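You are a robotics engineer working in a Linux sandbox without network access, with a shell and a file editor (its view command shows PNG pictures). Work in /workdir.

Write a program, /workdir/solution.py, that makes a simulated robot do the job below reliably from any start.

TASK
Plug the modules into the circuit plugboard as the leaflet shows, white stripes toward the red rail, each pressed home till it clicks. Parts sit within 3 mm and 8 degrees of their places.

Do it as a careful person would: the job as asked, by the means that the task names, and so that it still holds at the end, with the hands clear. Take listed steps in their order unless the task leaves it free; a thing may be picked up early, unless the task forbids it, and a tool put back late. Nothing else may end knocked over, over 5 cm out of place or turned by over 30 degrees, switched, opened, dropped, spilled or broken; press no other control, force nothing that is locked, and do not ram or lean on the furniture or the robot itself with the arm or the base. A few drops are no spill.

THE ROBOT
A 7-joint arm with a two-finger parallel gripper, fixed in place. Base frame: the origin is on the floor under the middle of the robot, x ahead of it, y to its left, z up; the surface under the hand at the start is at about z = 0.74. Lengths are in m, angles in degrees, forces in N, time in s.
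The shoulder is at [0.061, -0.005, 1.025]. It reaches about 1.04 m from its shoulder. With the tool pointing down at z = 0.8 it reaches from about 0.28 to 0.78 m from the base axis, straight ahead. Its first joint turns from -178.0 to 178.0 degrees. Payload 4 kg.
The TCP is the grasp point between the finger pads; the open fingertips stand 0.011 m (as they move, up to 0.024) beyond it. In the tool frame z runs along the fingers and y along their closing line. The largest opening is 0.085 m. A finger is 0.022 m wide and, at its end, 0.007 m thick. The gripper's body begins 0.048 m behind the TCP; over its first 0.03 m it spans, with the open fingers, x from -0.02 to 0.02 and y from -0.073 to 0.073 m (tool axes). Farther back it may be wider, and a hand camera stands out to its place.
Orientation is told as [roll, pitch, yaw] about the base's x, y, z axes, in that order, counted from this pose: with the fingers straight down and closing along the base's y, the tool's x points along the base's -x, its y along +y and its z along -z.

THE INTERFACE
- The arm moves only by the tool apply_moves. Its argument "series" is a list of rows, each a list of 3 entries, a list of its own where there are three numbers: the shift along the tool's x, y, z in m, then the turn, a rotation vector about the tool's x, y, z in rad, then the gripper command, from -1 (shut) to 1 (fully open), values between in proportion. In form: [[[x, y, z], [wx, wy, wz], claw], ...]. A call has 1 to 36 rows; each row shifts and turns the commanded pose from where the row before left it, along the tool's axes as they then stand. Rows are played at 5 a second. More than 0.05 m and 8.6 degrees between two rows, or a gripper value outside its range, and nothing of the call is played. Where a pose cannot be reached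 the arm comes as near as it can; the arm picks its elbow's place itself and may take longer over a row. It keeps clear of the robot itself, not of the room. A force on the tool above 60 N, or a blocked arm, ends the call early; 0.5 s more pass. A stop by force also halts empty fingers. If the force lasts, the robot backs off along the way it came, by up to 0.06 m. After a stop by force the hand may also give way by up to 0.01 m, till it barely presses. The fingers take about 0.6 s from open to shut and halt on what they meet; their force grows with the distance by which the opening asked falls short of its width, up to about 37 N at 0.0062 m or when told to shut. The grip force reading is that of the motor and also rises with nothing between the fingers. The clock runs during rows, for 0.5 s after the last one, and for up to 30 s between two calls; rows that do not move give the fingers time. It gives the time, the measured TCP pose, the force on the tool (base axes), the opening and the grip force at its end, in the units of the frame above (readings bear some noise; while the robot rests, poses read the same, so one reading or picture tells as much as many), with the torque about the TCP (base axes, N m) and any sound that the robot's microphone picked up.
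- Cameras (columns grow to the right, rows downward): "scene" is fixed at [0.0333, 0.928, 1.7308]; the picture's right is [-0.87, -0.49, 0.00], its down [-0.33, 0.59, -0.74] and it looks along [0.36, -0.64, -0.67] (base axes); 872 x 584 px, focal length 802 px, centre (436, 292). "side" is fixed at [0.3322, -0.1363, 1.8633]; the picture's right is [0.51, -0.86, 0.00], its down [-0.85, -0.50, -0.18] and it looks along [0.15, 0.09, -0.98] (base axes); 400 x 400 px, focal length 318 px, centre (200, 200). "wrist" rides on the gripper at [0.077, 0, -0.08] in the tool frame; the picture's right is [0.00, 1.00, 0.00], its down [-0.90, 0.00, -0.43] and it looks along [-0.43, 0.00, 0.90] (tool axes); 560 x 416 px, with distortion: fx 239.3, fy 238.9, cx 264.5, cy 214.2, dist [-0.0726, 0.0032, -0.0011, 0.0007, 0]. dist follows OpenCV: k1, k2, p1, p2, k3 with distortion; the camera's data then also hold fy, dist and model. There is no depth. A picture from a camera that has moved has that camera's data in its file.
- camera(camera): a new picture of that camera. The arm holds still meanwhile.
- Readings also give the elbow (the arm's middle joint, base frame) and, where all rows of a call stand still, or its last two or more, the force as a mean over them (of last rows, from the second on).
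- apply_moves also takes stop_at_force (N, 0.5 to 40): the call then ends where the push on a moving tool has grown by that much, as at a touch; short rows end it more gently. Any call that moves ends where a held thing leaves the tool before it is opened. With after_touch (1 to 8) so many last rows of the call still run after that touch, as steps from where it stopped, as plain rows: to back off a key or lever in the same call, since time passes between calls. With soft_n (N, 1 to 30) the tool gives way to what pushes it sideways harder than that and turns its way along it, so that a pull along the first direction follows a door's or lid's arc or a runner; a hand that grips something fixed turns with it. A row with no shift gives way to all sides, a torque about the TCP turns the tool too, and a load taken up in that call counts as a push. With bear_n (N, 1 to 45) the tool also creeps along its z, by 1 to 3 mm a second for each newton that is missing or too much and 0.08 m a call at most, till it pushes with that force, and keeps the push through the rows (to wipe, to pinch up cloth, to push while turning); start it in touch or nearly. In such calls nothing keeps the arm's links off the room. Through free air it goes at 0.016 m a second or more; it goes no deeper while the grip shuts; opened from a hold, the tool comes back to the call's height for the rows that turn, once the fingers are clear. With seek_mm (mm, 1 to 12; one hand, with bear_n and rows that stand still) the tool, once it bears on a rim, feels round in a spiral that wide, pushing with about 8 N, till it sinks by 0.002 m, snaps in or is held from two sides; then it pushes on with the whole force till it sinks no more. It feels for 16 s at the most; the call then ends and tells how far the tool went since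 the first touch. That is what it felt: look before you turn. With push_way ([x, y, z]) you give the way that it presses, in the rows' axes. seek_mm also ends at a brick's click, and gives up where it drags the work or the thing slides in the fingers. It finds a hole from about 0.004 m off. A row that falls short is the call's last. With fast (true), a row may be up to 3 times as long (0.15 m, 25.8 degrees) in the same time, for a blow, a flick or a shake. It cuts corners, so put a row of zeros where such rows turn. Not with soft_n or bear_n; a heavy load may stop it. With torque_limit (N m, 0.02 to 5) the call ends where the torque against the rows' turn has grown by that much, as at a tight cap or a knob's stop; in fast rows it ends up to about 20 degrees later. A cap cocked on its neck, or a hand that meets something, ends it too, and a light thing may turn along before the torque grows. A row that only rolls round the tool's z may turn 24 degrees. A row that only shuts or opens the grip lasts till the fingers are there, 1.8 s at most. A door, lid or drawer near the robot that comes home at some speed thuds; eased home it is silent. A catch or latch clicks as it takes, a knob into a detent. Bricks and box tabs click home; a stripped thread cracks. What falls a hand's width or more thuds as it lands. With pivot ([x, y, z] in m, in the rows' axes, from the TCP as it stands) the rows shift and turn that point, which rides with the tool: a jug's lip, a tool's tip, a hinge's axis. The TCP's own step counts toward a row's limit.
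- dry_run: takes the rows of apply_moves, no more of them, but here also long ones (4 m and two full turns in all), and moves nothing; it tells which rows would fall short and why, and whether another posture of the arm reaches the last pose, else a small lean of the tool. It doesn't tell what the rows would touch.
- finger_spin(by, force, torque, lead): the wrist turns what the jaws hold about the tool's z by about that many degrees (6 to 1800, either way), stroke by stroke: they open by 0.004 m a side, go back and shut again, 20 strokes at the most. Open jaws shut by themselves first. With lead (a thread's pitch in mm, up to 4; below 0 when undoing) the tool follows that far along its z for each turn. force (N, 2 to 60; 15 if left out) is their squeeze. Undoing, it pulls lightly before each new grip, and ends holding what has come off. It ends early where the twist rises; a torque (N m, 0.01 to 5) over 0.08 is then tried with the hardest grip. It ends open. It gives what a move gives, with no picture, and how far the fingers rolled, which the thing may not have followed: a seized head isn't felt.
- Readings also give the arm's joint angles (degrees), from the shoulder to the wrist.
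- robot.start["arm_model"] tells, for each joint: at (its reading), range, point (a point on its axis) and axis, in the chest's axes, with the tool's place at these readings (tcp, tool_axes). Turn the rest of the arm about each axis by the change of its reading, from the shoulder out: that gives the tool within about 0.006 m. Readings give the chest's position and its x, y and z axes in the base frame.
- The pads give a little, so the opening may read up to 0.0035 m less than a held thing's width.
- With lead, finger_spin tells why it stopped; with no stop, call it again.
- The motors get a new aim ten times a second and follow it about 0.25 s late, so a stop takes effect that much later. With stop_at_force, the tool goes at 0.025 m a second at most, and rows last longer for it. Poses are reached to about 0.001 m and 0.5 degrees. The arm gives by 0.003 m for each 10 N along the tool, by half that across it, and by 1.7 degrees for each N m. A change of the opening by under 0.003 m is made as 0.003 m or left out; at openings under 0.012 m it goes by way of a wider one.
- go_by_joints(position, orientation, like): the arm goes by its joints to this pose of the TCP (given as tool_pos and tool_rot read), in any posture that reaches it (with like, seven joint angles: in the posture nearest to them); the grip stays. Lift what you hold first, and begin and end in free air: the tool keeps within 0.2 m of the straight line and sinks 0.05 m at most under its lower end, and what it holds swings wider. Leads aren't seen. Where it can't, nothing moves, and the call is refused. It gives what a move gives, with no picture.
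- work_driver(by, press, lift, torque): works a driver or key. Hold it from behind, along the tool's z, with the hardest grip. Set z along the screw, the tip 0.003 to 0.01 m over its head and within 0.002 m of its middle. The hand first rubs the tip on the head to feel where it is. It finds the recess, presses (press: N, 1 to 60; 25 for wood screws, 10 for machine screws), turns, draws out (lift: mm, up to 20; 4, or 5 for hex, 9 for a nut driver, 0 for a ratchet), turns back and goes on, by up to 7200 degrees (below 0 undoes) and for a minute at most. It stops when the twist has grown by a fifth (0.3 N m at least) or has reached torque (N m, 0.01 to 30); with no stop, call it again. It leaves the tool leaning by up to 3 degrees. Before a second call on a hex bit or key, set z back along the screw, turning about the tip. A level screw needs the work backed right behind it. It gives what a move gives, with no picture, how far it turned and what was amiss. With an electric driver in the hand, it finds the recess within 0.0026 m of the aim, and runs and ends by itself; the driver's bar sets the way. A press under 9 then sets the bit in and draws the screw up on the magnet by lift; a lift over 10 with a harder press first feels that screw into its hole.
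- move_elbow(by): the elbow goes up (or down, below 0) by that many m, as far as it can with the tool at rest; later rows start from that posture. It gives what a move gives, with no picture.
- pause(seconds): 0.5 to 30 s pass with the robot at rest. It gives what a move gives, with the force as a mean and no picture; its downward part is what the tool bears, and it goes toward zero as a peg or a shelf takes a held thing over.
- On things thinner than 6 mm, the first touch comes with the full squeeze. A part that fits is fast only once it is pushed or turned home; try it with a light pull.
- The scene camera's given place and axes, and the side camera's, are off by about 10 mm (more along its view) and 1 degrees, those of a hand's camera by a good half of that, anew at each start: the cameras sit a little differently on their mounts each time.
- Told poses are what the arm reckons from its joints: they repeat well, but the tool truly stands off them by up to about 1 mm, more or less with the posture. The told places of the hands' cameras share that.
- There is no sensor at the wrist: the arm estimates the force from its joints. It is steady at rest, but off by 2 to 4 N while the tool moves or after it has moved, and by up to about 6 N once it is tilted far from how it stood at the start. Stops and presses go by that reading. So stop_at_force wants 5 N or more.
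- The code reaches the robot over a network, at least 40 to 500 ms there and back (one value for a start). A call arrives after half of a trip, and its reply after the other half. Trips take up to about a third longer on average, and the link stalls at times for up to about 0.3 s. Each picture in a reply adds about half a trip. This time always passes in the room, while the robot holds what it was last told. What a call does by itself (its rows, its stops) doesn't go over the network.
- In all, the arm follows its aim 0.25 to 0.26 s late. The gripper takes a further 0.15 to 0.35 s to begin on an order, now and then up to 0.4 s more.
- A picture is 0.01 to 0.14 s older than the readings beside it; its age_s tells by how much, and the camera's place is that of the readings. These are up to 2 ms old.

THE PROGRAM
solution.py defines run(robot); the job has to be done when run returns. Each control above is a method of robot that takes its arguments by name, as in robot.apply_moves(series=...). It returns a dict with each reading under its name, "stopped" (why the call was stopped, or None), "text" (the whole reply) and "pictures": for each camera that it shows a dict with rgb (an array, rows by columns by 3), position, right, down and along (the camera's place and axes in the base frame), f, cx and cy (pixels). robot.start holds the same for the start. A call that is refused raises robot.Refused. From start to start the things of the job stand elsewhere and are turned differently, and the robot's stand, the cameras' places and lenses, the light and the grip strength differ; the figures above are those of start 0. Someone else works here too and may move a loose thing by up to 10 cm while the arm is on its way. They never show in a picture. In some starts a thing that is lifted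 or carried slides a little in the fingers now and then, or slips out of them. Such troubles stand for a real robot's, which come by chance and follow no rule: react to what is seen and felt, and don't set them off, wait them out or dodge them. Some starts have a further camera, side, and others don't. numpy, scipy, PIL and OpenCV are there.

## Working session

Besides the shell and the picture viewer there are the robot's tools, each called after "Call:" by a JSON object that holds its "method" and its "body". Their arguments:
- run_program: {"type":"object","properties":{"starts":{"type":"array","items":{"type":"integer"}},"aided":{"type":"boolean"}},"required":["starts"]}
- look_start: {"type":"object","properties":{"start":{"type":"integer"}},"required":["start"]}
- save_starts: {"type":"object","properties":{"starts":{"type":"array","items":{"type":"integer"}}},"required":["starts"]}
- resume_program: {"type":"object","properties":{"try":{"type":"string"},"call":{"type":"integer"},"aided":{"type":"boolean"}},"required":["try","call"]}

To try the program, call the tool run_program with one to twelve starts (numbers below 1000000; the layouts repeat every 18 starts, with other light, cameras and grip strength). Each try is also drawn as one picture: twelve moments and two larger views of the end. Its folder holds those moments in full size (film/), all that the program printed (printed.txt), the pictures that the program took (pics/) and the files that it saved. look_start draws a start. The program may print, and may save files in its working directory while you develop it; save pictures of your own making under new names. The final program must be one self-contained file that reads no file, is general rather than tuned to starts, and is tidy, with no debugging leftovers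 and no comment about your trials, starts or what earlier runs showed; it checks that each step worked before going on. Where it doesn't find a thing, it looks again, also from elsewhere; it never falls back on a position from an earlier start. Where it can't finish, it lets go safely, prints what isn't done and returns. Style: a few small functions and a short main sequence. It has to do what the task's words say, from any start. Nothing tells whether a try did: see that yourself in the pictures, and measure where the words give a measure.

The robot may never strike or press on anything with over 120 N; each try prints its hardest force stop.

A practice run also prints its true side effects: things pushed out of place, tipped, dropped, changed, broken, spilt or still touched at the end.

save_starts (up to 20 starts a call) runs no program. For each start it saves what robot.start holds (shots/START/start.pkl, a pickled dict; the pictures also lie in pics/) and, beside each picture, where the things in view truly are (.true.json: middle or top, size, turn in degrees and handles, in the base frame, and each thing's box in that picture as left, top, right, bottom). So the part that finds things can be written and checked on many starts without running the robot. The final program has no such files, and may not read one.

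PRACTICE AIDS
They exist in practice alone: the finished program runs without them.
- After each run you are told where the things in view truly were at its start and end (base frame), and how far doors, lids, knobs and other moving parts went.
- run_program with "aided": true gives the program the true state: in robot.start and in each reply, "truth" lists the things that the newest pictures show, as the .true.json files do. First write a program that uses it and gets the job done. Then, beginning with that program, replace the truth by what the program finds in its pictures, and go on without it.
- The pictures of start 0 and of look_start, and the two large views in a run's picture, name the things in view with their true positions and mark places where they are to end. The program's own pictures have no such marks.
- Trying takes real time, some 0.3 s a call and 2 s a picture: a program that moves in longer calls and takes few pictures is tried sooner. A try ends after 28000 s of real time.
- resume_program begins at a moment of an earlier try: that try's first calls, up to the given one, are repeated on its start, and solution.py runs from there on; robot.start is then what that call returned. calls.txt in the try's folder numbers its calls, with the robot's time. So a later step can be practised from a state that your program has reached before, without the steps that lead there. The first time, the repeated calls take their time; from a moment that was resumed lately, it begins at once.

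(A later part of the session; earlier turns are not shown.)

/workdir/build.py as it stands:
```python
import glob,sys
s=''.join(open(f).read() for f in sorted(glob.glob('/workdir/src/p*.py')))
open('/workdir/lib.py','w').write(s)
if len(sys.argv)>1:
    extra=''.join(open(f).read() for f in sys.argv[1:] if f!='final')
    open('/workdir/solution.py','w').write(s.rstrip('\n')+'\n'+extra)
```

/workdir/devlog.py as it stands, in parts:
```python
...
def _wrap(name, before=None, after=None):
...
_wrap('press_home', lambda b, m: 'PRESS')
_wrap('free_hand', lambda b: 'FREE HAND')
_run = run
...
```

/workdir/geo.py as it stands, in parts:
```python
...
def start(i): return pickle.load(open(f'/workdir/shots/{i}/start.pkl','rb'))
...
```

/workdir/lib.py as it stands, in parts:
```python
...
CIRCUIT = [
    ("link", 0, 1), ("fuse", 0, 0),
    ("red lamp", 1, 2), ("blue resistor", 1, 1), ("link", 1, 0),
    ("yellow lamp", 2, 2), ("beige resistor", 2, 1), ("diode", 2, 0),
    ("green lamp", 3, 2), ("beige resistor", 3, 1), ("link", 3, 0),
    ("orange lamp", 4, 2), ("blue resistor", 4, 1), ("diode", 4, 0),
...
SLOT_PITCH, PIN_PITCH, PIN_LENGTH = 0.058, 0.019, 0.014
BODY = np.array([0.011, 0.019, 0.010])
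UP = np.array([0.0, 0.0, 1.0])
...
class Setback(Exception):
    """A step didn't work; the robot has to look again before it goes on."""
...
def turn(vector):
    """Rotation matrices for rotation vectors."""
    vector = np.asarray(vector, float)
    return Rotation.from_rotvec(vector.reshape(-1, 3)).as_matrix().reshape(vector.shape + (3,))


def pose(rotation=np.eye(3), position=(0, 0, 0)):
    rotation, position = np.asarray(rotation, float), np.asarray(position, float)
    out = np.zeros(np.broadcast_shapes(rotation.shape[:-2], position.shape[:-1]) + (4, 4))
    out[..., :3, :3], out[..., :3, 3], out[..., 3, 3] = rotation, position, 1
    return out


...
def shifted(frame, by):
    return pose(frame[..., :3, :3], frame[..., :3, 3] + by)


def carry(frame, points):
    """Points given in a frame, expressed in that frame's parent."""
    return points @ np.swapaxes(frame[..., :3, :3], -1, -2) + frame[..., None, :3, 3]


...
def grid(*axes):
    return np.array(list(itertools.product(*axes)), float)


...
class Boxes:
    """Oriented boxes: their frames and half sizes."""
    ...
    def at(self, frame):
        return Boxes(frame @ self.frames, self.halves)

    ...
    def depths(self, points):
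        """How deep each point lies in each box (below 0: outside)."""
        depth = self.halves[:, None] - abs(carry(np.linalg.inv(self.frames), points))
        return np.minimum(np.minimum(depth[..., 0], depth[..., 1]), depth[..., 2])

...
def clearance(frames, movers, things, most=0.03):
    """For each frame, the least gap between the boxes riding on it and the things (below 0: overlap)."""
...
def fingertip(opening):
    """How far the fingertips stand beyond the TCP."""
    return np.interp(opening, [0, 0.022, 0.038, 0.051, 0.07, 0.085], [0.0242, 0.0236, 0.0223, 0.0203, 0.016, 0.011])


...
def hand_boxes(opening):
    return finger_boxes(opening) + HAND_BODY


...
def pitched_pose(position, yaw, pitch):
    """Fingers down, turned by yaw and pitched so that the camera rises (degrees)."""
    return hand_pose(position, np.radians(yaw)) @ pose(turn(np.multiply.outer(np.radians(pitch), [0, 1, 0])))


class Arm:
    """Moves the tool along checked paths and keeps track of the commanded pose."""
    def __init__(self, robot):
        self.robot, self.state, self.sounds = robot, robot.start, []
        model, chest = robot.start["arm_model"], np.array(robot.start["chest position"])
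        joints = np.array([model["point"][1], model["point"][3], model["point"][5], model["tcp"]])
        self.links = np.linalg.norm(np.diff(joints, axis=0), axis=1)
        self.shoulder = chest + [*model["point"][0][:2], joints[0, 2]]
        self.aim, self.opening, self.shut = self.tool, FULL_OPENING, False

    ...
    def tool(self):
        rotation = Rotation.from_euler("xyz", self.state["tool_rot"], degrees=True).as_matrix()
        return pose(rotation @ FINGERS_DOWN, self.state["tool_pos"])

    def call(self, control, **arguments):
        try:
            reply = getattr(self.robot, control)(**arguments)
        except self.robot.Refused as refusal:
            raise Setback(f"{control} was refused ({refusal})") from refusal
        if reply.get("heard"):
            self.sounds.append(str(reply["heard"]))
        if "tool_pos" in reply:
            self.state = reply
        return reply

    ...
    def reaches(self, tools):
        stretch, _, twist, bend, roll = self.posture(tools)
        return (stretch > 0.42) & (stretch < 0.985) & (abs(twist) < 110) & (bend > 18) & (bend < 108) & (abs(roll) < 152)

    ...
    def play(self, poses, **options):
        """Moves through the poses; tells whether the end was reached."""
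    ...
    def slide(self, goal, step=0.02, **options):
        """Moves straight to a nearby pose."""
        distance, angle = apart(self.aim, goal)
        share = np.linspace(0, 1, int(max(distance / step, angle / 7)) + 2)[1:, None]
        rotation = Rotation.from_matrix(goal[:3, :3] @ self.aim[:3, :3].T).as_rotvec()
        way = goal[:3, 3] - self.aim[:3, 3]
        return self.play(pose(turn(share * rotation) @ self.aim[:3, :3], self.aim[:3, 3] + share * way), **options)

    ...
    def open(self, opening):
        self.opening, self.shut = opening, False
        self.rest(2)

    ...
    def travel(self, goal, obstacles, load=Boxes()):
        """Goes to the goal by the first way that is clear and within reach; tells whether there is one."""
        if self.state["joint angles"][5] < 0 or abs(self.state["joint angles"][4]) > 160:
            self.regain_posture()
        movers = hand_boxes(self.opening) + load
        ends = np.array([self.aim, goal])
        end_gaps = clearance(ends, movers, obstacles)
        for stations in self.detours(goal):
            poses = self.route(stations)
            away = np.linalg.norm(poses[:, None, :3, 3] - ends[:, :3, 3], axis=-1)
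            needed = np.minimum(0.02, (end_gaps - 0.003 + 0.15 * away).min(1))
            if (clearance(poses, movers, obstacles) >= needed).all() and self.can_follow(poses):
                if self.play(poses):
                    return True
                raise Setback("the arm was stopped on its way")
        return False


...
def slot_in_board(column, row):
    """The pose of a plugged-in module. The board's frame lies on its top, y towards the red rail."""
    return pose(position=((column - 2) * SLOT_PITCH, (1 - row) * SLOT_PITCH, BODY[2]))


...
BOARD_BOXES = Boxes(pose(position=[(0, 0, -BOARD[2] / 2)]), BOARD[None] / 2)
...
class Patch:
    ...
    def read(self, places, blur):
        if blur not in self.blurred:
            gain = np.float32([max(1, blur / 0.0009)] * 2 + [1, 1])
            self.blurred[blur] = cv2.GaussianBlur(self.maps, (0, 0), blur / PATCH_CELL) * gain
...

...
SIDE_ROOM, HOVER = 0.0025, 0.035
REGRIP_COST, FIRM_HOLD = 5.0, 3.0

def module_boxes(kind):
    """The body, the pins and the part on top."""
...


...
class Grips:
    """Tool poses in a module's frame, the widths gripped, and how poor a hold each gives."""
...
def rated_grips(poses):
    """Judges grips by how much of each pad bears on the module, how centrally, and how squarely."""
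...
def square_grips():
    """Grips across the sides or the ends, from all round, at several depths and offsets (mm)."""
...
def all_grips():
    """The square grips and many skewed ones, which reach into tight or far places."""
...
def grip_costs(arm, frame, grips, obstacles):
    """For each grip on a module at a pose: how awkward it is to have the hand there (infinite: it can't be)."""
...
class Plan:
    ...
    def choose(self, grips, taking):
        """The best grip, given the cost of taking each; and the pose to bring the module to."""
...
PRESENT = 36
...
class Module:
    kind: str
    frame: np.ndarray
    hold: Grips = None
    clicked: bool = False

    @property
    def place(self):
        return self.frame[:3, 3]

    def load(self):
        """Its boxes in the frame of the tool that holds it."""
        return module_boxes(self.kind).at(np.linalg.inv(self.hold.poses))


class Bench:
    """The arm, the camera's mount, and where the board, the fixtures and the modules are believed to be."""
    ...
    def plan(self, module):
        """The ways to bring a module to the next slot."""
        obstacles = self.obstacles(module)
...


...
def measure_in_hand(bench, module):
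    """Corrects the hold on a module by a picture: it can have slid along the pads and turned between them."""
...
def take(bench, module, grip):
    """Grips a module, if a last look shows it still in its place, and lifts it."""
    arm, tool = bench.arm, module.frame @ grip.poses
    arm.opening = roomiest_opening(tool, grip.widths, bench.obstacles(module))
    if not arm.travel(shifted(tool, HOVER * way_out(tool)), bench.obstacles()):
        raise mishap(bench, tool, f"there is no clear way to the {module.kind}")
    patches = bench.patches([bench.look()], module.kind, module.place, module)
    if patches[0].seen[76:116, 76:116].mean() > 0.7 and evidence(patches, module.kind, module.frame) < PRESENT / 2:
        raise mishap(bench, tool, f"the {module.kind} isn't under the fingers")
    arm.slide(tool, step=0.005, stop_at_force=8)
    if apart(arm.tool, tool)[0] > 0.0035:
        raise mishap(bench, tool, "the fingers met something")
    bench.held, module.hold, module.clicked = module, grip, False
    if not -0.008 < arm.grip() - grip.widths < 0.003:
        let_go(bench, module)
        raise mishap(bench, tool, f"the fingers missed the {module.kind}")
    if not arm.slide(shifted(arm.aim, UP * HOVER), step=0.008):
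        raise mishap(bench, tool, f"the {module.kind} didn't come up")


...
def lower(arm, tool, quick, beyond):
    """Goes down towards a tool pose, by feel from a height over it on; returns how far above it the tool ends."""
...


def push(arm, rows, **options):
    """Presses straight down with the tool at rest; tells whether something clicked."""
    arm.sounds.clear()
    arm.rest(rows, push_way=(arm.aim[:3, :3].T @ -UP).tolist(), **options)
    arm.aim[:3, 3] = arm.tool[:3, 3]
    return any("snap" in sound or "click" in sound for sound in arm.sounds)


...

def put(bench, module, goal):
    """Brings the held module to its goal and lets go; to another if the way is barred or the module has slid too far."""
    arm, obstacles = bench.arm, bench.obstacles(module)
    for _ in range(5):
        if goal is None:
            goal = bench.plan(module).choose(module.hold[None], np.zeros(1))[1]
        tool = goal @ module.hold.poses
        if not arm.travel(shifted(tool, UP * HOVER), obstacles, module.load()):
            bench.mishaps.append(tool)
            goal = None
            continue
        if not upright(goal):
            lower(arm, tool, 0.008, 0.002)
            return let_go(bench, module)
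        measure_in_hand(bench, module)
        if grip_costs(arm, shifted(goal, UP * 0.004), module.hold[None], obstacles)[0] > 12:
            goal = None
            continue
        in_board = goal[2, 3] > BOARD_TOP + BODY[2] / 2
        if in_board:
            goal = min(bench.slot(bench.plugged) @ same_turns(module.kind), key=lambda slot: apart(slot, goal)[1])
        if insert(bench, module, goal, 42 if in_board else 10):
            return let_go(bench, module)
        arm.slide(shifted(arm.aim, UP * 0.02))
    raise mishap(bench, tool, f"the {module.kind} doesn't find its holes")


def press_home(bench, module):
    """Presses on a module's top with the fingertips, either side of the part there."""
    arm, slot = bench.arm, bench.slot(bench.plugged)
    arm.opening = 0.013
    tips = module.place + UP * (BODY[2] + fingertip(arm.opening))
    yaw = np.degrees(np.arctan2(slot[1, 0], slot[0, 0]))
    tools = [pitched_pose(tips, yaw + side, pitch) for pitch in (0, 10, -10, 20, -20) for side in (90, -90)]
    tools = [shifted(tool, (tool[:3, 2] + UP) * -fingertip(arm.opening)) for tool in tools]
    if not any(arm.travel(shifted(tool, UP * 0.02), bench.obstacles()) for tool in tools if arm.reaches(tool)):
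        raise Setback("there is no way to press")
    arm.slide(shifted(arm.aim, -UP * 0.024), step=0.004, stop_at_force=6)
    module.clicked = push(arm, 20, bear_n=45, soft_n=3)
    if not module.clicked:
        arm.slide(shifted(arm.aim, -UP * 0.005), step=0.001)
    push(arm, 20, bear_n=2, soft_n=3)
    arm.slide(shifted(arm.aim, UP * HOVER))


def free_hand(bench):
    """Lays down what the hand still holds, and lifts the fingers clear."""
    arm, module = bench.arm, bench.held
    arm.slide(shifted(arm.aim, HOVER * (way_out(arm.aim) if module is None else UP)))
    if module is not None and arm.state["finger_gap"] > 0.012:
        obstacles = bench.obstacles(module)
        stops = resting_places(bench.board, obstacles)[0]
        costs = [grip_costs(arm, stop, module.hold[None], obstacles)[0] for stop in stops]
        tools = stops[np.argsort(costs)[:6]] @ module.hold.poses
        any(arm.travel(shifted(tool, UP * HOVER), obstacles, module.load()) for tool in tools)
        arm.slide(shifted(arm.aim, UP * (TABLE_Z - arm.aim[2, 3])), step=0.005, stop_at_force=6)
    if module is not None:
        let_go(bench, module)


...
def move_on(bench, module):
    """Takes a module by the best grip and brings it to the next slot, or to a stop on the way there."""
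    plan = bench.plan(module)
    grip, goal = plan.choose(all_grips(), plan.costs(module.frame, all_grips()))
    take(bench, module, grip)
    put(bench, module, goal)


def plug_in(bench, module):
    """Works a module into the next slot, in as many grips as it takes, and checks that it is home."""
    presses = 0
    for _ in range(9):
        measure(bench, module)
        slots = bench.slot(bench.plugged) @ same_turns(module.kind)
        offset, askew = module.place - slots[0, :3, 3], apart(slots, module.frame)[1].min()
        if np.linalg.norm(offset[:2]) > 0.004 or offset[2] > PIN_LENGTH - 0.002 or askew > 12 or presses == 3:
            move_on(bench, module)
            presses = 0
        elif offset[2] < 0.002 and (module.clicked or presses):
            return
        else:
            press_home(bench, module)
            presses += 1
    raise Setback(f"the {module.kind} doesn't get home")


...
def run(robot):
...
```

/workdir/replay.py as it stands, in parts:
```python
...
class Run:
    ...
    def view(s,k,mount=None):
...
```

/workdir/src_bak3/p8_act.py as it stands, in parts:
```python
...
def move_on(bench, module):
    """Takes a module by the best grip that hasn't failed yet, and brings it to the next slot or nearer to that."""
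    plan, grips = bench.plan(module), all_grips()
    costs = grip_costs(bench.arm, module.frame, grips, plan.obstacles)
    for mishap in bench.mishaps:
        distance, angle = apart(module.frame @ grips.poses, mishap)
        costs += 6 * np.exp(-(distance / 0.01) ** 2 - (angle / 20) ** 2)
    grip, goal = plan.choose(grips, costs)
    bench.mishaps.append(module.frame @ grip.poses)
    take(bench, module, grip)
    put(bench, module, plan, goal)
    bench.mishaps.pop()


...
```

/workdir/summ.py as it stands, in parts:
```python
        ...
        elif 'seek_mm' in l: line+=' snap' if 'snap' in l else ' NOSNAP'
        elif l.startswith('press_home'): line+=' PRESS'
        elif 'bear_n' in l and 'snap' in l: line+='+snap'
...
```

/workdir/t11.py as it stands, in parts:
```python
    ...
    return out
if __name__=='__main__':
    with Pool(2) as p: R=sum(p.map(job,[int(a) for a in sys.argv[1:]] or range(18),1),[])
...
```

```bash
cd /workdir && awk '/step 8 diode/,/step 9 /' runs/018_start47/log.txt | cut -c1-260; awk '/plug_in call 302/,/plug_in call 384/' runs/018_start51/log.txt | cut -c1-220 | head -30;  awk '/step 5 link/,/step 6 /' runs/018_start36/log.txt | cut -c1-220 | head -8
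```

```text
plug_in call 282 ======== step 8 diode t=528
measure calls 282-288 pics 69-70 cpu 0.8 diode [0.5256 0.4544 0.7709] yaw -90 tilt 0 ERR [ 0.6 -0.6 -0.1] 0 0 ev [120, 113] off slot [-84.5 409.   -9.1]
take call 288 w0.022 flaw 0.4 L0 at [0.5256 0.4544 0.7905]
    292 t545 7 {'stop_at_force': 8} [0.526  0.4537 0.7899] F [-1.5, -0.9, 0.4] gap 0.0355 0.0   
    293 t547 2 {} [0.5259 0.454  0.7907] F [-0.8, -0.6, 0.5] gap 0.0221 36.2   
    294 t549 5 {} [0.5265 0.4542 0.8252] F [-1.0, -0.1, -1.0] gap 0.0221 36.6   
take calls 288-294 pics 71-71 cpu 0.1 ev [93]
put call 294 goal [0.6101 0.0453 0.78  ] tilt 0 L0 tool [0.6101 0.0453 0.7996]
    296 t555 21 {} [0.6094 0.0455 0.8341] F [-2.1, -1.4, -0.2] gap 0.0221 36.6   
measure_in_hand calls 296-297 pics 72-72 cpu 0.1 slid [-1.2  0.   1.3] 1.4 board moved [0.1 0.  0. ] [0.6094 0.0466 0.8132] yaw -178 tilt 2 ERR [ 0.4  0.5 -0.8] -0 2
    298 t557 3 {'stop_at_force': 12} [0.6092 0.0438 0.8195] F [-1.3, -1.1, 1.5] gap 0.0221 36.6   
    299 t560 10 {'stop_at_force': 6} [0.6103 0.0437 0.8052] F [-0.1, 0.1, 0.9] gap 0.0221 37.0 stopped in row 10: the force on the tool changed by as much as was asked; the commanded pose now lies on the r  
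    300 t578 3 {'bear_n': 42, 'seek_mm': 4} [0.6093 0.044  0.801 ] F [1.5, -1.2, 8.2] gap 0.0221 36.3   [-0.0008, 0.0005, -0.0041]
measure_in_hand calls 300-301 pics 73-73 cpu 0.1 slid [-0.8  0.  -0.1] 1.6 board moved [-0.1 -0.3  0. ] [0.6095 0.0465 0.7803] yaw -179 tilt 2 ERR [-0.5  0.7 -0.7] 0 1
    302 t580 2 {} [0.6093 0.0441 0.801 ] F [-0.6, 0.2, 0.0] gap 0.0355 0.1   
    305 t584 2 {} [0.61   0.0484 0.83  ] F [-1.1, -0.2, 0.7] gap 0.0355 0.1   
measure calls 303-309 pics 74-75 cpu 0.8 diode [0.6091 0.0451 0.7814] yaw -179 tilt 0 ERR [-0.9 -0.9  0.4] 0 -1 ev [112, 99] off slot [-0.3 -0.2  1.4]
press_home call 309 PRESS
    312 t599 7 {'stop_at_force': 6} [0.6095 0.0455 0.8154] F [-0.8, -0.8, 0.5] gap 0.0128 0.0 stopped in row 7: the force on the tool changed by as much as was asked; the commanded pose now lies on the ro snap 
    313 t604 20 {'bear_n': 45, 'soft_n': 3} [0.6102 0.0454 0.8139] F [-0.9, -1.7, 46.6] gap 0.0099 0.9   
    315 t610 20 {'bear_n': 2, 'soft_n': 3} [0.6056 0.0452 0.8145] F [2.9, -0.4, 1.4] gap 0.0134 0.9   
    316 t612 2 {} [0.605  0.0452 0.847 ] F [-1.2, -1.2, -0.6] gap 0.0134 0.0   
    318 t614 2 {} [0.6085 0.0429 0.8301] F [-0.2, -1.5, 0.1] gap 0.0134 0.0   
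measure calls 316-322 pics 76-77 cpu 0.8 diode [0.6098 0.045  0.78  ] yaw -179 tilt 0 ERR [-0.2 -1.   0. ] -0 0 ev [84, 110] off slot [ 0.1 -0.2  0.1]
plug_in call 322 ======== step 9 green lamp t=617
plug_in call 302 ======== step 7 beige resistor t=429
measure calls 302-308 pics 81-82 cpu 0.8 beige resistor [0.5759 0.6176 0.7516] yaw -61 tilt 90 ERR [-0.1  0.3  0.6] -53 -0 ev [101, 108] off slot [-83.7 554.3 -28.7]
  SETBACK in plug_in call 308 pic 82: no grip leads to the slot []
free_hand call 308 FREE HAND
    309 t459 2 {} [0.4806 0.5411 0.8722] F [-1.2, -0.8, -0.9] gap 0.0849 0.0   
survey calls 309-339 pics 83-92 cpu 89.9 board [0.6596 0.0633 0.7703] -89.0 mount [-0.001   0.0037 -0.0003] boxes 21 holes 12 modules 8/8
plug_in call 339 ======== step 7 beige resistor t=483
measure calls 339-345 pics 93-94 cpu 0.7 beige resistor [0.5762 0.6175 0.7513] yaw 105 tilt 90 ERR [0.2 0.2 0.2] -67 -0 ev [103, 109] off slot [-83.5 554.2 -29. ]
take call 345 w0.046 flaw 19.7 L47 at [0.5679 0.6109 0.7693]
    349 t534 8 {'stop_at_force': 8} [0.5675 0.6118 0.7705] F [-1.9, -0.4, 1.2] gap 0.06 0.0   
    350 t536 2 {} [0.5675 0.6116 0.7746] F [-1.2, 0.5, 5.7] gap 0.0405 41.8   
    351 t538 5 {} [0.5675 0.6104 0.8038] F [-0.8, -3.1, -1.2] gap 0.0405 41.6   
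take calls 345-351 pics 95-95 cpu 0.1 ev [78]
put call 351 goal [0.41   0.0633 0.7546] tilt 122 L26 tool [0.4187 0.0624 0.7736]
    353 t545 36 {} [0.4264 0.1753 0.8987] F [-0.3, 0.6, -1.3] gap 0.0391 37.7   
    354 t550 16 {} [0.4183 0.0631 0.809 ] F [0.5, -1.1, -2.9] gap 0.0391 37.7   
    355 t552 6 {'stop_at_force': 12} [0.418  0.0627 0.7845] F [-1.6, 1.2, 4.8] gap 0.0391 38.2   
    356 t553 6 {'stop_at_force': 6} [0.4182 0.0624 0.7845] F [-0.4, 0.4, -2.6] gap 0.0391 37.8 stopped in row 3: the force on the tool changed by as much as was asked; the commanded pose now lies on the ro  
    357 t554 2 {} [0.4181 0.0626 0.7845] F [-0.4, 1.0, -3.3] gap 0.0605 0.2   
measure calls 358-364 pics 96-97 cpu 0.8 beige resistor [0.3982 0.0587 0.7508] yaw 88 tilt 89 ERR [-0.3 -0.6 -0.2] 29 -1 ev [96, 93] off slot [-261.5   -4.2  -29.5]
take call 364 w0.038 flaw 1.3 L29 at [0.4051 0.0703 0.7688]
    368 t567 7 {'stop_at_force': 8} [0.4052 0.0707 0.7687] F [-0.3, 0.9, 0.4] gap 0.0524 0.2   
    369 t569 2 {} [0.4052 0.0707 0.7689] F [-0.2, 1.0, 0.3] gap 0.038 41.8   
    370 t571 5 {} [0.4051 0.0707 0.8039] F [-1.2, 1.0, -2.5] gap 0.038 41.6   
take calls 364-370 pics 98-98 cpu 0.1 ev [72]
put call 370 goal [0.6597 0.0629 0.7803] tilt 0 L60 tool [0.6599 0.0451 0.7941]
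    372 t576 22 {} [0.6598 0.0447 0.8281] F [2.4, -0.9, -4.9] gap 0.038 41.8   
measure_in_hand calls 372-373 pics 99-99 cpu 0.1 slid [-0.8  0.   0.3] 0.2 board moved [0. 0. 0.] [0.6594 0.0624 0.8136] yaw 91 tilt 0 ERR [ 0.4  0.4 -0.4] -0 -1
    374 t577 3 {'stop_at_force': 12} [0.6603 0.0444 0.8138] F [3.6, -2.4, -4.4] gap 0.038 41.3   
    375 t579 10 {'stop_at_force': 6} [0.6602 0.0445 0.8078] F [1.5, -2.7, -3.6] gap 0.038 42.5 stopped in row 7: the force on the tool changed by as much as was asked; the commanded pose now lies on the ro  
plug_in call 207 ======== step 5 link t=317
measure calls 207-213 pics 56-57 cpu 0.9 link [ 0.5677 -0.1998  0.7613] yaw 170 tilt 60 ERR [-1.2  0.5 -0.4] -2 1 ev [58, 24] off slot [-110.5 -242.3  -18.8]
take call 213 w0.022 flaw 1.1 L40 at [ 0.5705 -0.1873  0.7813]
    217 t328 8 {'stop_at_force': 8} [ 0.5703 -0.1877  0.7816] F [-0.4, 0.1, -3.2] gap 0.0299 0.1   
    218 t330 2 {} [ 0.5703 -0.1878  0.7817] F [-0.5, 0.0, -2.8] gap 0.0223 36.8   
    219 t331 5 {} [ 0.5703 -0.188   0.8167] F [0.4, 0.5, -4.5] gap 0.0223 37.0   
take calls 213-219 pics 58-58 cpu 0.1 ev [20]
put call 219 goal [0.6782 0.0425 0.7801] tilt 0 L20 tool [0.6673 0.0422 0.8013]
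```

```bash
cd /workdir && cat > t46.py <<'EOF'
from replay import *
import sys
def sheet(items,name='v/a.png',cols=3):
    ims=[cv2.cvtColor(np.uint8(Run(r).view(k).rgb),cv2.COLOR_RGB2BGR) for r,k in items]
    for im,(r,k) in zip(ims,items): cv2.putText(im,f'{r} {k}',(5,20),0,0.6,(0,0,255),2)
    while len(ims)%cols: ims.append(np.zeros_like(ims[0]))
    cv2.imwrite(name,np.vstack([np.hstack(ims[i:i+cols]) for i in range(0,len(ims),cols)]))
if __name__=='__main__':
    a=sys.argv[1:]; items=[]
    for x in a:
        if '_' in x: r=x
        else: items.append((r,int(x)))
    sheet(items)
EOF
python3 t46.py 018_start51 81 82 018_start36 18 51 52 53
```

```text
(no output)
```

View /workdir/v/a.png

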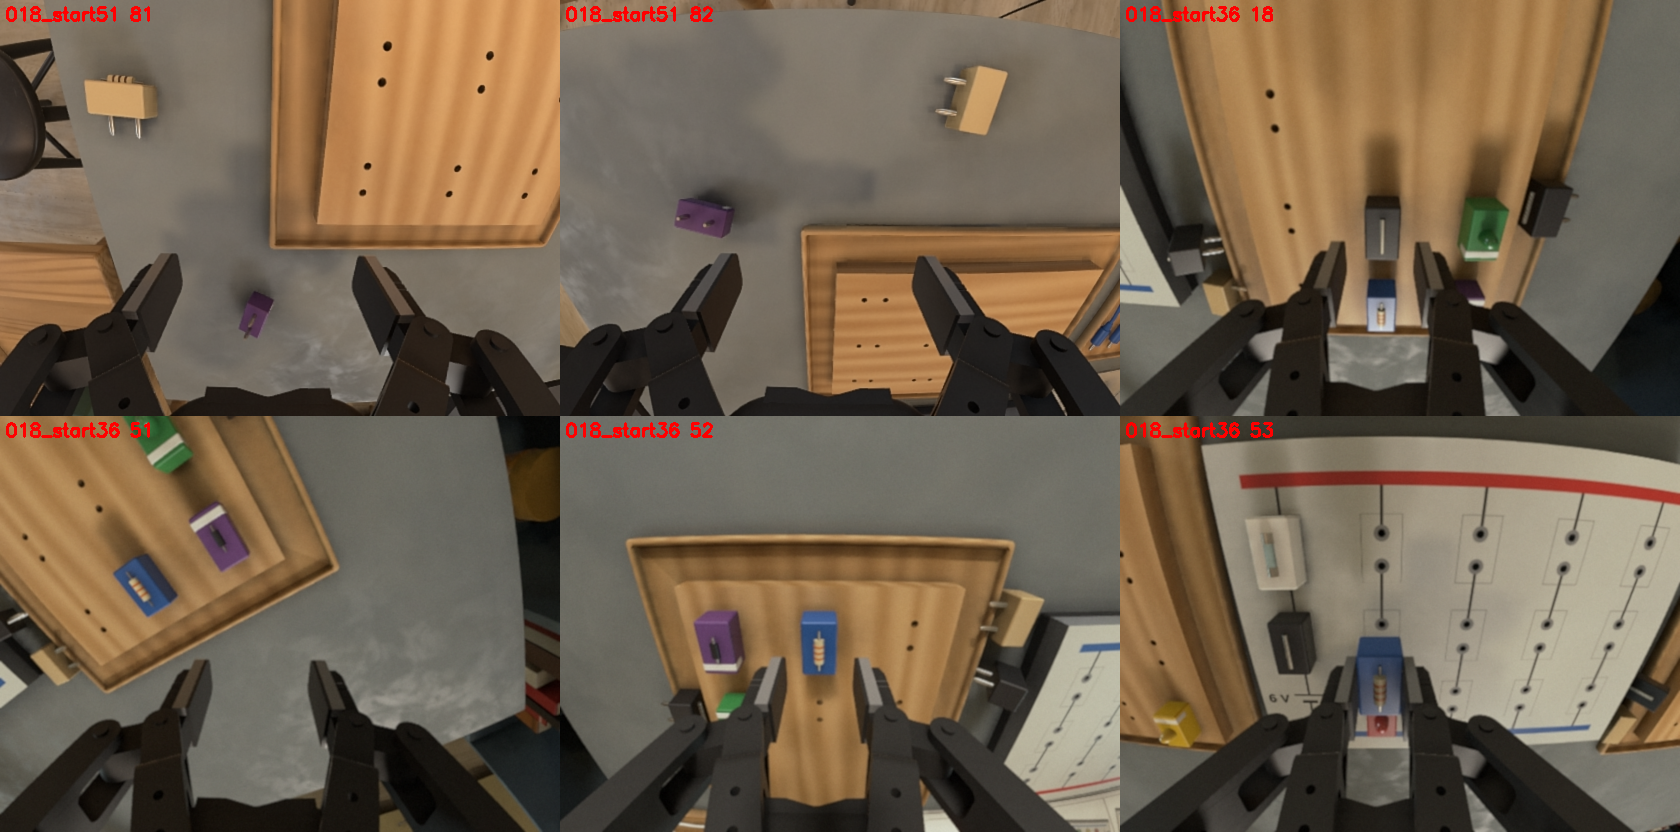

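```bash
cd /workdir && cat > t47.py <<'EOF'
# Monte Carlo: random resting poses, is there a take grip?
from replay import *
import sys,time
from scipy.spatial.transform import Rotation
np.set_printoptions(suppress=True, precision=3, linewidth=200)
class Rb: start=pickle.load(open('shots/8/start.pkl','rb'))
arm=L.Arm(Rb); rng=np.random.default_rng(1)
ATT={'side':(0,90,0),'end':(90,0,0),'top':(0,160,0),'pins':(0,52,0)}
def cases(name,n):
    r=Run(name); s=r.surveys[0]; board=s[3]; sol=L.Boxes(s[6],s[7])+L.BOARD_BOXES.at(board)
    plugged=sum([L.module_boxes(L.CIRCUIT[k][0]).at(board@L.slot_in_board(*L.CIRCUIT[k][1:])) for k in range(10)],sol)
    B=L.module_boxes('beige resistor'); out=[]
    while len(out)<n:
        x,y=rng.uniform(0.3,0.88),board[1,3]+rng.uniform(-0.6,0.6)
        a=rng.choice(list(ATT),p=[.6,.1,.2,.1]); R=L.turn(L.UP*rng.uniform(0,7))@L.turn(np.radians(ATT[a]))
        corners=np.concatenate([L.carry(f,L.grid(*[(-1,1)]*3)*h) for f,h in zip(B.frames,B.halves)])@R.T
        for z in (0.74,0.745,0.761,0.77):
            F=L.pose(R,(x,y,z-corners[:,2].min()+0.0003))
            if L.clearance(F[None],B,plugged)[0]>0:
                if sol.depths(np.array([[x,y,z-0.002]])).max()>0: out.append((a,F,plugged,board))
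                break
    return out
if __name__=='__main__':
    C=sum([cases(n,110) for n in ('018_start51','018_start48','018_start40','018_start36')],[])
    pickle.dump(C,open('cache/mc.pkl','wb'))
    G=L.all_grips(); print(len(G.poses)); res=[]
    for a,F,ob,board in C:
        c=(L.grip_costs(arm,F,G,ob)+G.flaws).min(); res.append(c)
        if c>25: print(a,F[:3,3],'r',np.hypot(*F[:2,3]).round(3),'dy',(F[1,3]-board[1,3]).round(3),round(c,1))
    print(np.isinf(res).mean(),np.percentile(res,[50,75,90]))
EOF
time python3 t47.py
```

```text
42437
end [0.526 0.633 0.759] r 0.823 dy 0.57 27.1
side [0.516 0.036 0.751] r 0.517 dy -0.028 inf
side [ 0.779 -0.463  0.751] r 0.906 dy -0.526 40.9
side [ 0.32  -0.494  0.751] r 0.589 dy -0.557 inf
side [0.385 0.631 0.751] r 0.739 dy 0.568 inf
side [0.733 0.736 0.751] r 1.039 dy 0.551 inf
side [0.755 0.743 0.751] r 1.059 dy 0.558 inf
side [ 0.405 -0.53   0.751] r 0.667 dy -0.555 31.1
side [ 0.649 -0.532  0.751] r 0.84 dy -0.557 inf
side [ 0.547 -0.1    0.751] r 0.556 dy -0.125 inf
side [0.725 0.584 0.751] r 0.931 dy 0.559 inf
side [ 0.618 -0.542  0.751] r 0.821 dy -0.567 inf
side [0.847 0.588 0.751] r 1.031 dy 0.563 inf
side [0.775 0.459 0.751] r 0.901 dy 0.476 59.6
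side [ 0.872 -0.158  0.756] r 0.886 dy -0.141 inf
end [ 0.875 -0.107  0.764] r 0.882 dy -0.09 inf
side [ 0.434 -0.589  0.751] r 0.732 dy -0.572 inf
side [0.868 0.034 0.756] r 0.868 dy 0.051 inf
0.031818181818181815 [0.589 0.991 7.908]
real	0m29.621s
user	0m29.259s
sys	0m0.148s
```

```bash
cd /workdir && cat > t48.py <<'EOF'
from t47 import *
C=pickle.load(open('cache/mc.pkl','rb')); G=L.all_grips()
bad=[c for c in C if (L.grip_costs(arm,c[1],G,c[2])+G.flaws).min()>20]
def grips(sig,n,cap):
    random, square = np.random.default_rng(0), L.square_grips()
    poses = square.poses[random.choice(np.nonzero(square.flaws < 4)[0], n)]
    steps = random.normal(size=(2, len(poses), 3))
    poses = L.pose(L.turn(steps[0] * sig)) @ poses @ L.pose(position=steps[1] * (0.003, 0, 0.002))
    parts = [L.rated_grips(part) for part in np.split(poses, 10)]
    g = L.Grips(*[np.concatenate(column) for column in zip(*[(part.poses, part.widths, part.flaws) for part in parts])])
    return g[g.flaws < cap]
G2=grips(0.4,40000,40); print(len(G2.poses))
for a,F,ob,board in bad:
    c1=(L.grip_costs(arm,F,G,ob)+G.flaws); c2=(L.grip_costs(arm,F,G2,ob)+G2.flaws); k=c2.argmin()
    skew=np.degrees(np.arccos(abs(G2.poses[k,:3,1]).max()))
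    # drag
    ways=L.turn(np.outer(np.radians(range(0,360,30)),L.UP))[:,0]*0.05
    best=[]
    for w in ways:
        if L.clearance(L.shifted(F,np.outer([.2,.5,1],w)+L.UP*0.002),L.module_boxes('beige resistor'),ob).min()>0:
            best.append((L.grip_costs(arm,L.shifted(F,w),G,ob)+G.flaws).min())
    top=F[:3,3]+L.UP*(abs(F[2,:3])@L.BODY)
    o=L.grid(range(0,360,30),range(-60,61,15)); T=L.pitched_pose(top,o[:,0],o[:,1]); T=L.shifted(T,-T[:,:3,2]*L.fingertip(0))
    ok=arm.reaches(T)&(L.clearance(T,L.hand_boxes(0.0),ob)>0.003)
    print(a,F[:3,3],'r',np.hypot(*F[:2,3]).round(3),'dy',(F[1,3]-board[1,3]).round(3),round(c1.min(),1),'wide',round(c2.min(),1),round(skew),G2.widths[k],'drag',round(min(best,default=np.inf),1),ok.sum())
EOF
time python3 t48.py
```

```text
28834
end [0.526 0.633 0.759] r 0.823 dy 0.57 27.1 wide 14.2 31 0.038 drag 0.7 7
side [0.516 0.036 0.751] r 0.517 dy -0.028 inf wide 49.2 43 0.042 drag 0.6 49
side [ 0.779 -0.463  0.751] r 0.906 dy -0.526 40.9 wide 23.2 18 0.046 drag 7.2 6
side [ 0.32  -0.494  0.751] r 0.589 dy -0.557 inf wide inf 34 0.048 drag 0.6 6
side [0.385 0.631 0.751] r 0.739 dy 0.568 inf wide 30.4 35 0.038 drag 0.6 10
side [ 0.513 -0.396  0.751] r 0.648 dy -0.581 21.5 wide 20.9 24 0.044 drag 0.7 9
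side [0.733 0.736 0.751] r 1.039 dy 0.551 inf wide inf 34 0.048 drag 2.4 0
side [0.755 0.743 0.751] r 1.059 dy 0.558 inf wide inf 34 0.048 drag 2.5 0
side [ 0.405 -0.53   0.751] r 0.667 dy -0.555 31.1 wide 18.3 37 0.044 drag 0.6 14
side [ 0.649 -0.532  0.751] r 0.84 dy -0.557 inf wide 28.2 21 0.044 drag 1.3 7
side [ 0.547 -0.1    0.751] r 0.556 dy -0.125 inf wide 23.7 37 0.044 drag 0.6 55
side [0.618 0.569 0.751] r 0.84 dy 0.544 22.3 wide 23.0 21 0.044 drag 5.0 7
side [0.725 0.584 0.751] r 0.931 dy 0.559 inf wide inf 34 0.048 drag 1.4 2
side [ 0.618 -0.542  0.751] r 0.821 dy -0.567 inf wide 16.0 29 0.046 drag 5.1 8
side [0.847 0.588 0.751] r 1.031 dy 0.563 inf wide inf 34 0.048 drag inf 0
side [0.775 0.459 0.751] r 0.901 dy 0.476 59.6 wide 24.1 25 0.046 drag 12.1 11
side [ 0.872 -0.158  0.756] r 0.886 dy -0.141 inf wide inf 34 0.048 drag inf 0
end [ 0.875 -0.107  0.764] r 0.882 dy -0.09 inf wide inf 34 0.048 drag inf 0
side [ 0.434 -0.589  0.751] r 0.732 dy -0.572 inf wide 23.1 41 0.04 drag 0.6 10
side [0.868 0.034 0.756] r 0.868 dy 0.051 inf wide inf 34 0.048 drag inf 0
real	0m30.039s
user	0m30.072s
sys	0m0.152s
```

```bash
cd /workdir && python3 - <<'EOF'
def sub(path, old, new, count=1):
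    s=open(path).read()
    assert s.count(old)>=1, (path, old)
    open(path,'w').write(s.replace(old,new,count))

sub('src/p2_arm.py','self.robot, self.state, self.sounds = robot, robot.start, []','self.robot, self.state, self.clicked = robot, robot.start, False')
sub('src/p2_arm.py','''        if reply.get("heard"):
            self.sounds.append(str(reply["heard"]))
''','''        self.clicked |= any(sound in str(reply.get("heard")) for sound in ("snap", "click"))
''')
sub('src/p2_arm.py','''raise Setback("the arm was stopped on its way")''','''raise Setback(f"the arm didn't get through ({self.state['stopped'] or 'it fell short'})")''')
sub('src/p7_look.py','''    hold: Grips = None
    clicked: bool = False
''','''    hold: Grips = None
''')
s=open('src/p8_act.py').read()
s=s.replace('bench.held, module.hold, module.clicked = module, grip, False','bench.held, module.hold = module, grip')
s=s.replace('< PRESENT / 2:\n        raise mishap','< PRESENT / 6:\n        raise mishap')
a=s.index('def push(arm'); b=s.index('def put(bench')
s=s[:a]+'''def push(arm, rows, way=np.zeros(3), **options):
    """Presses straight down for so many rows, with the tool at rest or going a level way."""
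    poses = shifted(arm.aim, np.linspace(0 * way, way, rows))
    arm.play(poses, push_way=(arm.aim[:3, :3].T @ -UP).tolist(), **options)
    arm.aim[:3, 3] = arm.tool[:3, 3]


def insert(bench, module, goal, force):
    """Feels the pins of the held module into a pair of holes and pushes; tells whether they went in."""
    arm = bench.arm
    arm.clicked = False
    height = lower(arm, goal @ module.hold.poses, PIN_LENGTH + 0.005, 0)
    if height > PIN_LENGTH + 0.01:
        raise Setback(f"something is in the way of the {module.kind}")
    if not arm.clicked and (force > 20 or height > 0.003):
        push(arm, 3, bear_n=force, seek_mm=4)
    if arm.clicked:
        return True
    measure_in_hand(bench, module)
    return abs(module.frame[2, 3] - goal[2, 3]) < PIN_LENGTH / 2


'''+s[b:]
a=s.index('def press_home'); b=s.index('def free_hand')
s=s[:a]+'''def touch_top(bench, module, opening, yaws, pitches):
    """Sets the fingertips on the middle of a module's top, at the first pitch and yaw that will do."""
    arm, obstacles = bench.arm, bench.obstacles(module)
    arm.opening = opening
    pitch, yaw = grid(pitches, yaws).T
    tools = pitched_pose(module.place + UP * (abs(module.frame[2, :3]) @ BODY), yaw, pitch)
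    tools = tools @ pose(position=np.outer(np.sign(pitch), (0.011, 0, 0)) - UP * fingertip(opening))
    tools = tools[arm.reaches(tools) & (clearance(tools, hand_boxes(opening), obstacles) > 0.002)]
    if not any(arm.travel(shifted(tool, UP * 0.02), bench.obstacles()) for tool in tools[:10]):
        raise Setback(f"the {module.kind} is out of reach")
    arm.slide(shifted(arm.aim, -UP * 0.024), step=0.004, stop_at_force=6)


def press_home(bench, module):
    """Presses on a module's top with the fingertips, either side of the part there, till it clicks."""
    arm, yaw = bench.arm, np.degrees(np.arctan2(bench.board[1, 0], bench.board[0, 0]))
    touch_top(bench, module, 0.013, (yaw + 90, yaw - 90), (0, 10, -10, 20, -20))
    if not arm.clicked:
        push(arm, 20, bear_n=45, soft_n=3)
    if not arm.clicked:
        arm.slide(shifted(arm.aim, -UP * 0.005), step=0.001)
    push(arm, 20, bear_n=2, soft_n=3)
    arm.slide(shifted(arm.aim, UP * HOVER))


def drag_out(bench, module, plan):
    """Draws a module that lies too tight or too far for a grip to a better place, with the fingertips on its top."""
    def drawback(way):
        path = shifted(module.frame, np.outer((0.2, 0.5, 1), way) + UP * 0.002)
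        blocked = clearance(path, module_boxes(module.kind), plan.obstacles).min() < 0
        return 100 * blocked + min(50, (plan.costs(shifted(module.frame, way), grips) + grips.flaws).min()) + way @ module.place

    grips = square_grips()
    way = min(turn(np.outer(np.radians(range(0, 360, 30)), UP)) @ (0.05, 0, 0), key=drawback)
    touch_top(bench, module, 0.0, range(0, 360, 30), sorted(range(-60, 61, 15), key=abs))
    push(bench.arm, 15, way, bear_n=6)
    bench.arm.slide(shifted(bench.arm.aim, UP * HOVER))
    module.frame = shifted(module.frame, 0.8 * way)


'''+s[b:]
s=s.replace('''    plan = bench.plan(module)
    grip, goal = plan.choose(all_grips(), plan.costs(module.frame, all_grips()))
''','''    plan, grips = bench.plan(module), all_grips()
    costs = plan.costs(module.frame, grips)
    if (costs + grips.flaws).min() > HOPELESS:
        return drag_out(bench, module, plan)
    grip, goal = plan.choose(grips, costs)
''')
s=s.replace('(module.clicked or presses)','(bench.arm.clicked or presses)')
open('src/p8_act.py','w').write(s)
sub('src/p6_plan.py','REGRIP_COST, FIRM_HOLD = 5.0, 3.0','REGRIP_COST, FIRM_HOLD, HOPELESS = 5.0, 3.0, 28.0')
s=open('devlog.py').read()
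s=s.replace("_wrap('free_hand'","_wrap('drag_out', lambda b, m, p: 'DRAG')\n_wrap('free_hand'")
open('devlog.py','w').write(s)
s=open('summ.py').read()
s=s.replace("        elif l.startswith('press_home')","        elif l.startswith('drag_out'): line+=' DRAG'\n        elif l.startswith('press_home')")
open('summ.py','w').write(s)
EOF
python3 build.py; python3 - <<'EOF'
import lib as L, numpy as np
for p in (20,-20):
    T=L.pitched_pose((0,0,0),30,p); print(p,T[:3,0],T[:3,2])
EOF
ls t3*.py; grep -l "resume\|surveys\[" t*.py src_bak*/* 2>/dev/null | head
```

```text
20 [-0.81379768 -0.46984631  0.34202014] [-0.29619813 -0.17101007 -0.93969262]
-20 [-0.81379768 -0.46984631 -0.34202014] [ 0.29619813  0.17101007 -0.93969262]
t3.py
t30.py
t31.py
t32.py
t33.py
t34.py
t35.py
t36.py
t37.py
t38.py
t39.py
t43.py
t45.py
t47.py
```

```bash
cd /workdir && python3 - <<'EOF'
s=open('src/p8_act.py').read()
s=s.replace('''    touch_top(bench, module, 0.013,''','''    arm.clicked = False
    touch_top(bench, module, 0.013,''')
open('src/p8_act.py','w').write(s)
EOF
cat > mkresume.py <<'EOF'
# usage: mkresume.py RUN CALL PLUGGED 'code'  -> solution.py that restores the bench and runs the code
import sys,pickle,subprocess,numpy as np
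name,call,plugged,code=sys.argv[1],int(sys.argv[2]),int(sys.argv[3]),sys.argv[4]
ev=pickle.load(open(f'runs/{name}/events.pkl','rb'))
s=[e for e in ev if e[0]=='survey' and e[1]<=call][-1]
state=dict(board=s[3],mount=s[4],white=s[5],frames=s[6],halves=s[7],holes=s[8],loose=s[9])
import lib as L
done=sum(1 for _ in range(0))
txt=repr({k:(v.tolist() if hasattr(v,'tolist') else [(a,b.tolist()) for a,b in v]) for k,v in state.items()})
open('cache/resume_tail.py','w').write(f'''
def _run(robot):
    S={txt}
    bench=Bench(robot); A=np.array
    bench.board,bench.mount,bench.white,bench.holes=A(S['board']),A(S['mount']),np.float32(S['white']),A(S['holes']).reshape(-1,4,4)
    bench.fixtures=Boxes(A(S['frames']),A(S['halves'])); bench.loose=[Module(k,A(f)) for k,f in S['loose']]; bench.plugged={plugged}; bench.surveys=1
    bench.arm.opening=robot.start['finger_gap']
'''+''.join('    '+l+'\n' for l in code.split('\n')))
subprocess.run(['python3','build.py','devlog.py','cache/resume_tail.py'])
EOF
python3 mkresume.py 018_start51 308 6 'HOPELESS_=0
m=next_module(bench,0); measure(bench,m); drag_out(bench,m,bench.plan(m)); measure(bench,m); drag_out(bench,m,bench.plan(m)); plug_in(bench,m)'; tail -8 solution.py | cut -c1-200
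```

```text
def _run(robot):
    S={'board': [[0.017824812640218513, 0.9998411254066025, 0.0, 0.6595902102736106], [-0.9998411254066021, 0.01782481264021851, 0.0, 0.0633376021798719], [0.0, 0.0, 0.9999999999999998, 0.770304372379
    bench=Bench(robot); A=np.array
    bench.board,bench.mount,bench.white,bench.holes=A(S['board']),A(S['mount']),np.float32(S['white']),A(S['holes']).reshape(-1,4,4)
    bench.fixtures=Boxes(A(S['frames']),A(S['halves'])); bench.loose=[Module(k,A(f)) for k,f in S['loose']]; bench.plugged=6; bench.surveys=1
    bench.arm.opening=robot.start['finger_gap']
    HOPELESS_=0
    m=next_module(bench,0); measure(bench,m); drag_out(bench,m,bench.plan(m)); measure(bench,m); drag_out(bench,m,bench.plan(m)); plug_in(bench,m)
```

Call:
{"method": "resume_program", "body": {"try": "018_start51", "call": 308, "aided": true}}

```text
start 51: the program ran to its end; ended at 528 s after 48 calls; force stops 0; side effects: none; picture: runs/019_start51/film.png
truly, at the start (base frame, m): circuit plugboard middle [0.66, 0.063, 0.755], turned -89.0 degrees; fuse module middle [0.595, 0.325, 0.766], turned -90.0 degrees; link module middle [0.595, -0.25, 0.765], turned -90.0 degrees; link module middle [0.665, -0.185, 0.765], turned -90.0 degrees; blue resistor module middle [0.525, 0.39, 0.766], turned -90.0 degrees; red lamp module middle [0.671, 0.5, 0.768], turned -164.0 degrees; diode module middle [0.385, 0.533, 0.758], turned 75.0 degrees; beige resistor module middle [0.45, -0.111, 0.751], turned 15.0 degrees; yellow lamp module middle [0.525, 0.325, 0.769], turned -90.0 degrees; link module middle [0.595, -0.185, 0.765], turned -90.0 degrees; beige resistor module middle [0.543, 0.567, 0.751], turned 147.0 degrees; green lamp module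 middle [0.571, -0.118, 0.762], turned -90.0 degrees; diode module middle [0.466, -0.344, 0.762], turned 179.0 degrees; blue resistor module middle [0.525, -0.25, 0.766], turned -90.0 degrees; orange lamp module middle [0.557, 0.253, 0.762], turned -104.0 degrees; right module tray middle [0.615, -0.25, 0.75], turned -90.0 degrees
truly, at the end (base frame, m): circuit plugboard middle [0.66, 0.063, 0.755], turned -89.0 degrees; fuse module middle [0.716, 0.18, 0.775], turned 91.0 degrees; link module middle [0.595, -0.25, 0.765], turned -90.0 degrees; link module middle [0.658, 0.179, 0.774], turned -89.0 degrees; blue resistor module middle [0.659, 0.121, 0.775], turned -89.0 degrees; red lamp module middle [0.601, 0.12, 0.778], turned -89.0 degrees; diode module middle [0.385, 0.533, 0.758], turned 75.0 degrees; beige resistor module middle [0.66, 0.063, 0.775], turned -89.0 degrees; yellow lamp module middle [0.602, 0.062, 0.778], turned -89.0 degrees; link module middle [0.717, 0.122, 0.774], turned -89.0 degrees; beige resistor module middle [0.571, 0.618, 0.751], turned 172.0 degrees; green lamp module middle [0.571, -0.118, 0.762], turned -90.0 degrees; diode module middle [0.466, -0.344, 0.762], turned -179.0 degrees; blue resistor module middle [0.525, -0.25, 0.766], turned -90.0 degrees; orange lamp module middle [0.557, 0.253, 0.762], turned -104.0 degrees; right module tray middle [0.615, -0.25, 0.75], turned -90.0 degrees
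```

```bash
cd /workdir && head -40 runs/019_start51/log.txt | cut -c1-240
```

```text
measure calls 0-6 pics 1-2 cpu 0.9 beige resistor [ 0.4502 -0.106   0.7513] yaw -175 tilt 90 ERR [-0.7  0.1  0.3] -10 0 ev [92, 87] off slot [-208.7 -169.   -29. ]
drag_out call 6 DRAG
    9 t474 7 {'stop_at_force': 6} [ 0.4512 -0.1059  0.7858] F [0.1, -0.5, 0.3] gap 0.0 32.2 stopped in row 7: the force on the tool changed by as much as was asked; the commanded pose now lies on the ro  
    10 t477 15 {'bear_n': 6} [ 0.4032 -0.1066  0.786 ] F [3.7, -0.8, 5.5] gap 0.0 32.2   
    11 t478 2 {} [ 0.401  -0.1064  0.8179] F [0.5, -0.4, -0.9] gap 0.0 34.1   
    13 t479 2 {} [ 0.4081 -0.1346  0.8342] F [-0.8, 0.1, -0.3] gap 0.0 33.5   
measure calls 11-17 pics 3-4 cpu 0.7 beige resistor [ 0.4036 -0.107   0.7511] yaw 6 tilt 90 ERR [-0.3  0.1  0.1] -73 -0 ev [90, 95] off slot [-255.3 -169.9  -29.2]
drag_out call 17 DRAG
    20 t486 7 {'stop_at_force': 6} [ 0.4031 -0.1064  0.7858] F [-1.4, -0.7, -0.8] gap 0.0 33.4 stopped in row 7: the force on the tool changed by as much as was asked; the commanded pose now lies on the ro  
    21 t489 15 {'bear_n': 6} [ 0.3613 -0.1316  0.7857] F [3.8, 2.4, 6.1] gap 0.0 31.8   
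    22 t490 2 {} [ 0.3594 -0.132   0.8176] F [-1.9, 0.3, -1.5] gap 0.0 33.5   
plug_in call 22 ======== step 7 beige resistor t=490
    24 t492 2 {} [ 0.367  -0.1559  0.8339] F [0.3, 0.1, -1.7] gap 0.0 33.3   
measure calls 22-28 pics 5-6 cpu 0.7 beige resistor [ 0.3624 -0.1314  0.7511] yaw 10 tilt 90 ERR [ 0.5 -0.3  0.1] -69 -0 ev [89, 95] off slot [-296.5 -194.3  -29.2]
take call 28 w0.038 flaw 1.3 L30 at [ 0.365  -0.1179  0.7689]
    32 t504 7 {'stop_at_force': 8} [ 0.3646 -0.1179  0.7675] F [-1.7, 0.6, 1.2] gap 0.052 0.1   
    33 t506 2 {} [ 0.3647 -0.1179  0.7677] F [-1.7, 0.6, 1.6] gap 0.038 41.6   
    34 t507 5 {} [ 0.3646 -0.1182  0.8033] F [0.0, 0.4, 0.5] gap 0.038 42.1   
take calls 28-34 pics 7-7 cpu 0.1 ev [72]
put call 34 goal [0.6589 0.0629 0.7803] tilt 0 L60 tool [0.6593 0.0451 0.7941]
    36 t512 19 {} [0.6587 0.0459 0.8292] F [2.9, -0.7, -6.2] gap 0.038 42.1   
measure_in_hand calls 36-37 pics 8-8 cpu 0.1 slid [-1.3 -0.  -0.4] 0.1 board moved [0. 0. 0.] [0.6584 0.0628 0.8146] yaw 91 tilt 0 ERR [ 0.4  0.8 -1.4] 0 0
    38 t513 4 {'stop_at_force': 12} [0.6588 0.0459 0.8144] F [1.8, -1.2, -5.6] gap 0.038 41.6   
    39 t516 10 {'stop_at_force': 6} [0.6592 0.0468 0.8046] F [3.7, 0.0, -2.3] gap 0.038 41.6 stopped in row 9: the force on the tool changed by as much as was asked; the commanded pose now lies on the ro  
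    40 t520 3 {'bear_n': 42, 'seek_mm': 4} [0.6602 0.0458 0.7929] F [0.4, -1.3, -2.3] gap 0.038 42.0 stopped in row 3: it sank and bears again, or is held from two sides; the commanded pose is now the measured o snap [0.001, -0.001, -0.0112
    41 t521 2 {} [0.6602 0.0458 0.7929] F [2.6, -1.0, -6.1] gap 0.0467 0.0   
measure calls 42-48 pics 9-10 cpu 0.8 beige resistor [0.66   0.0631 0.7798] yaw -89 tilt 0 ERR [-0.   0.1 -0.2] -0 -1 ev [97, 106] off slot [ 0.5 -0.3 -0.5]
end 48 calls 10 pics 528.2 s, cpu 5
```

```bash
cd /workdir && python3 mkresume.py 018_start51 308 6 'm=max([m for m in bench.loose if m.kind.startswith("beige")],key=lambda m:m.place[1]); plug_in(bench,m)'
```

```text
(no output)
```

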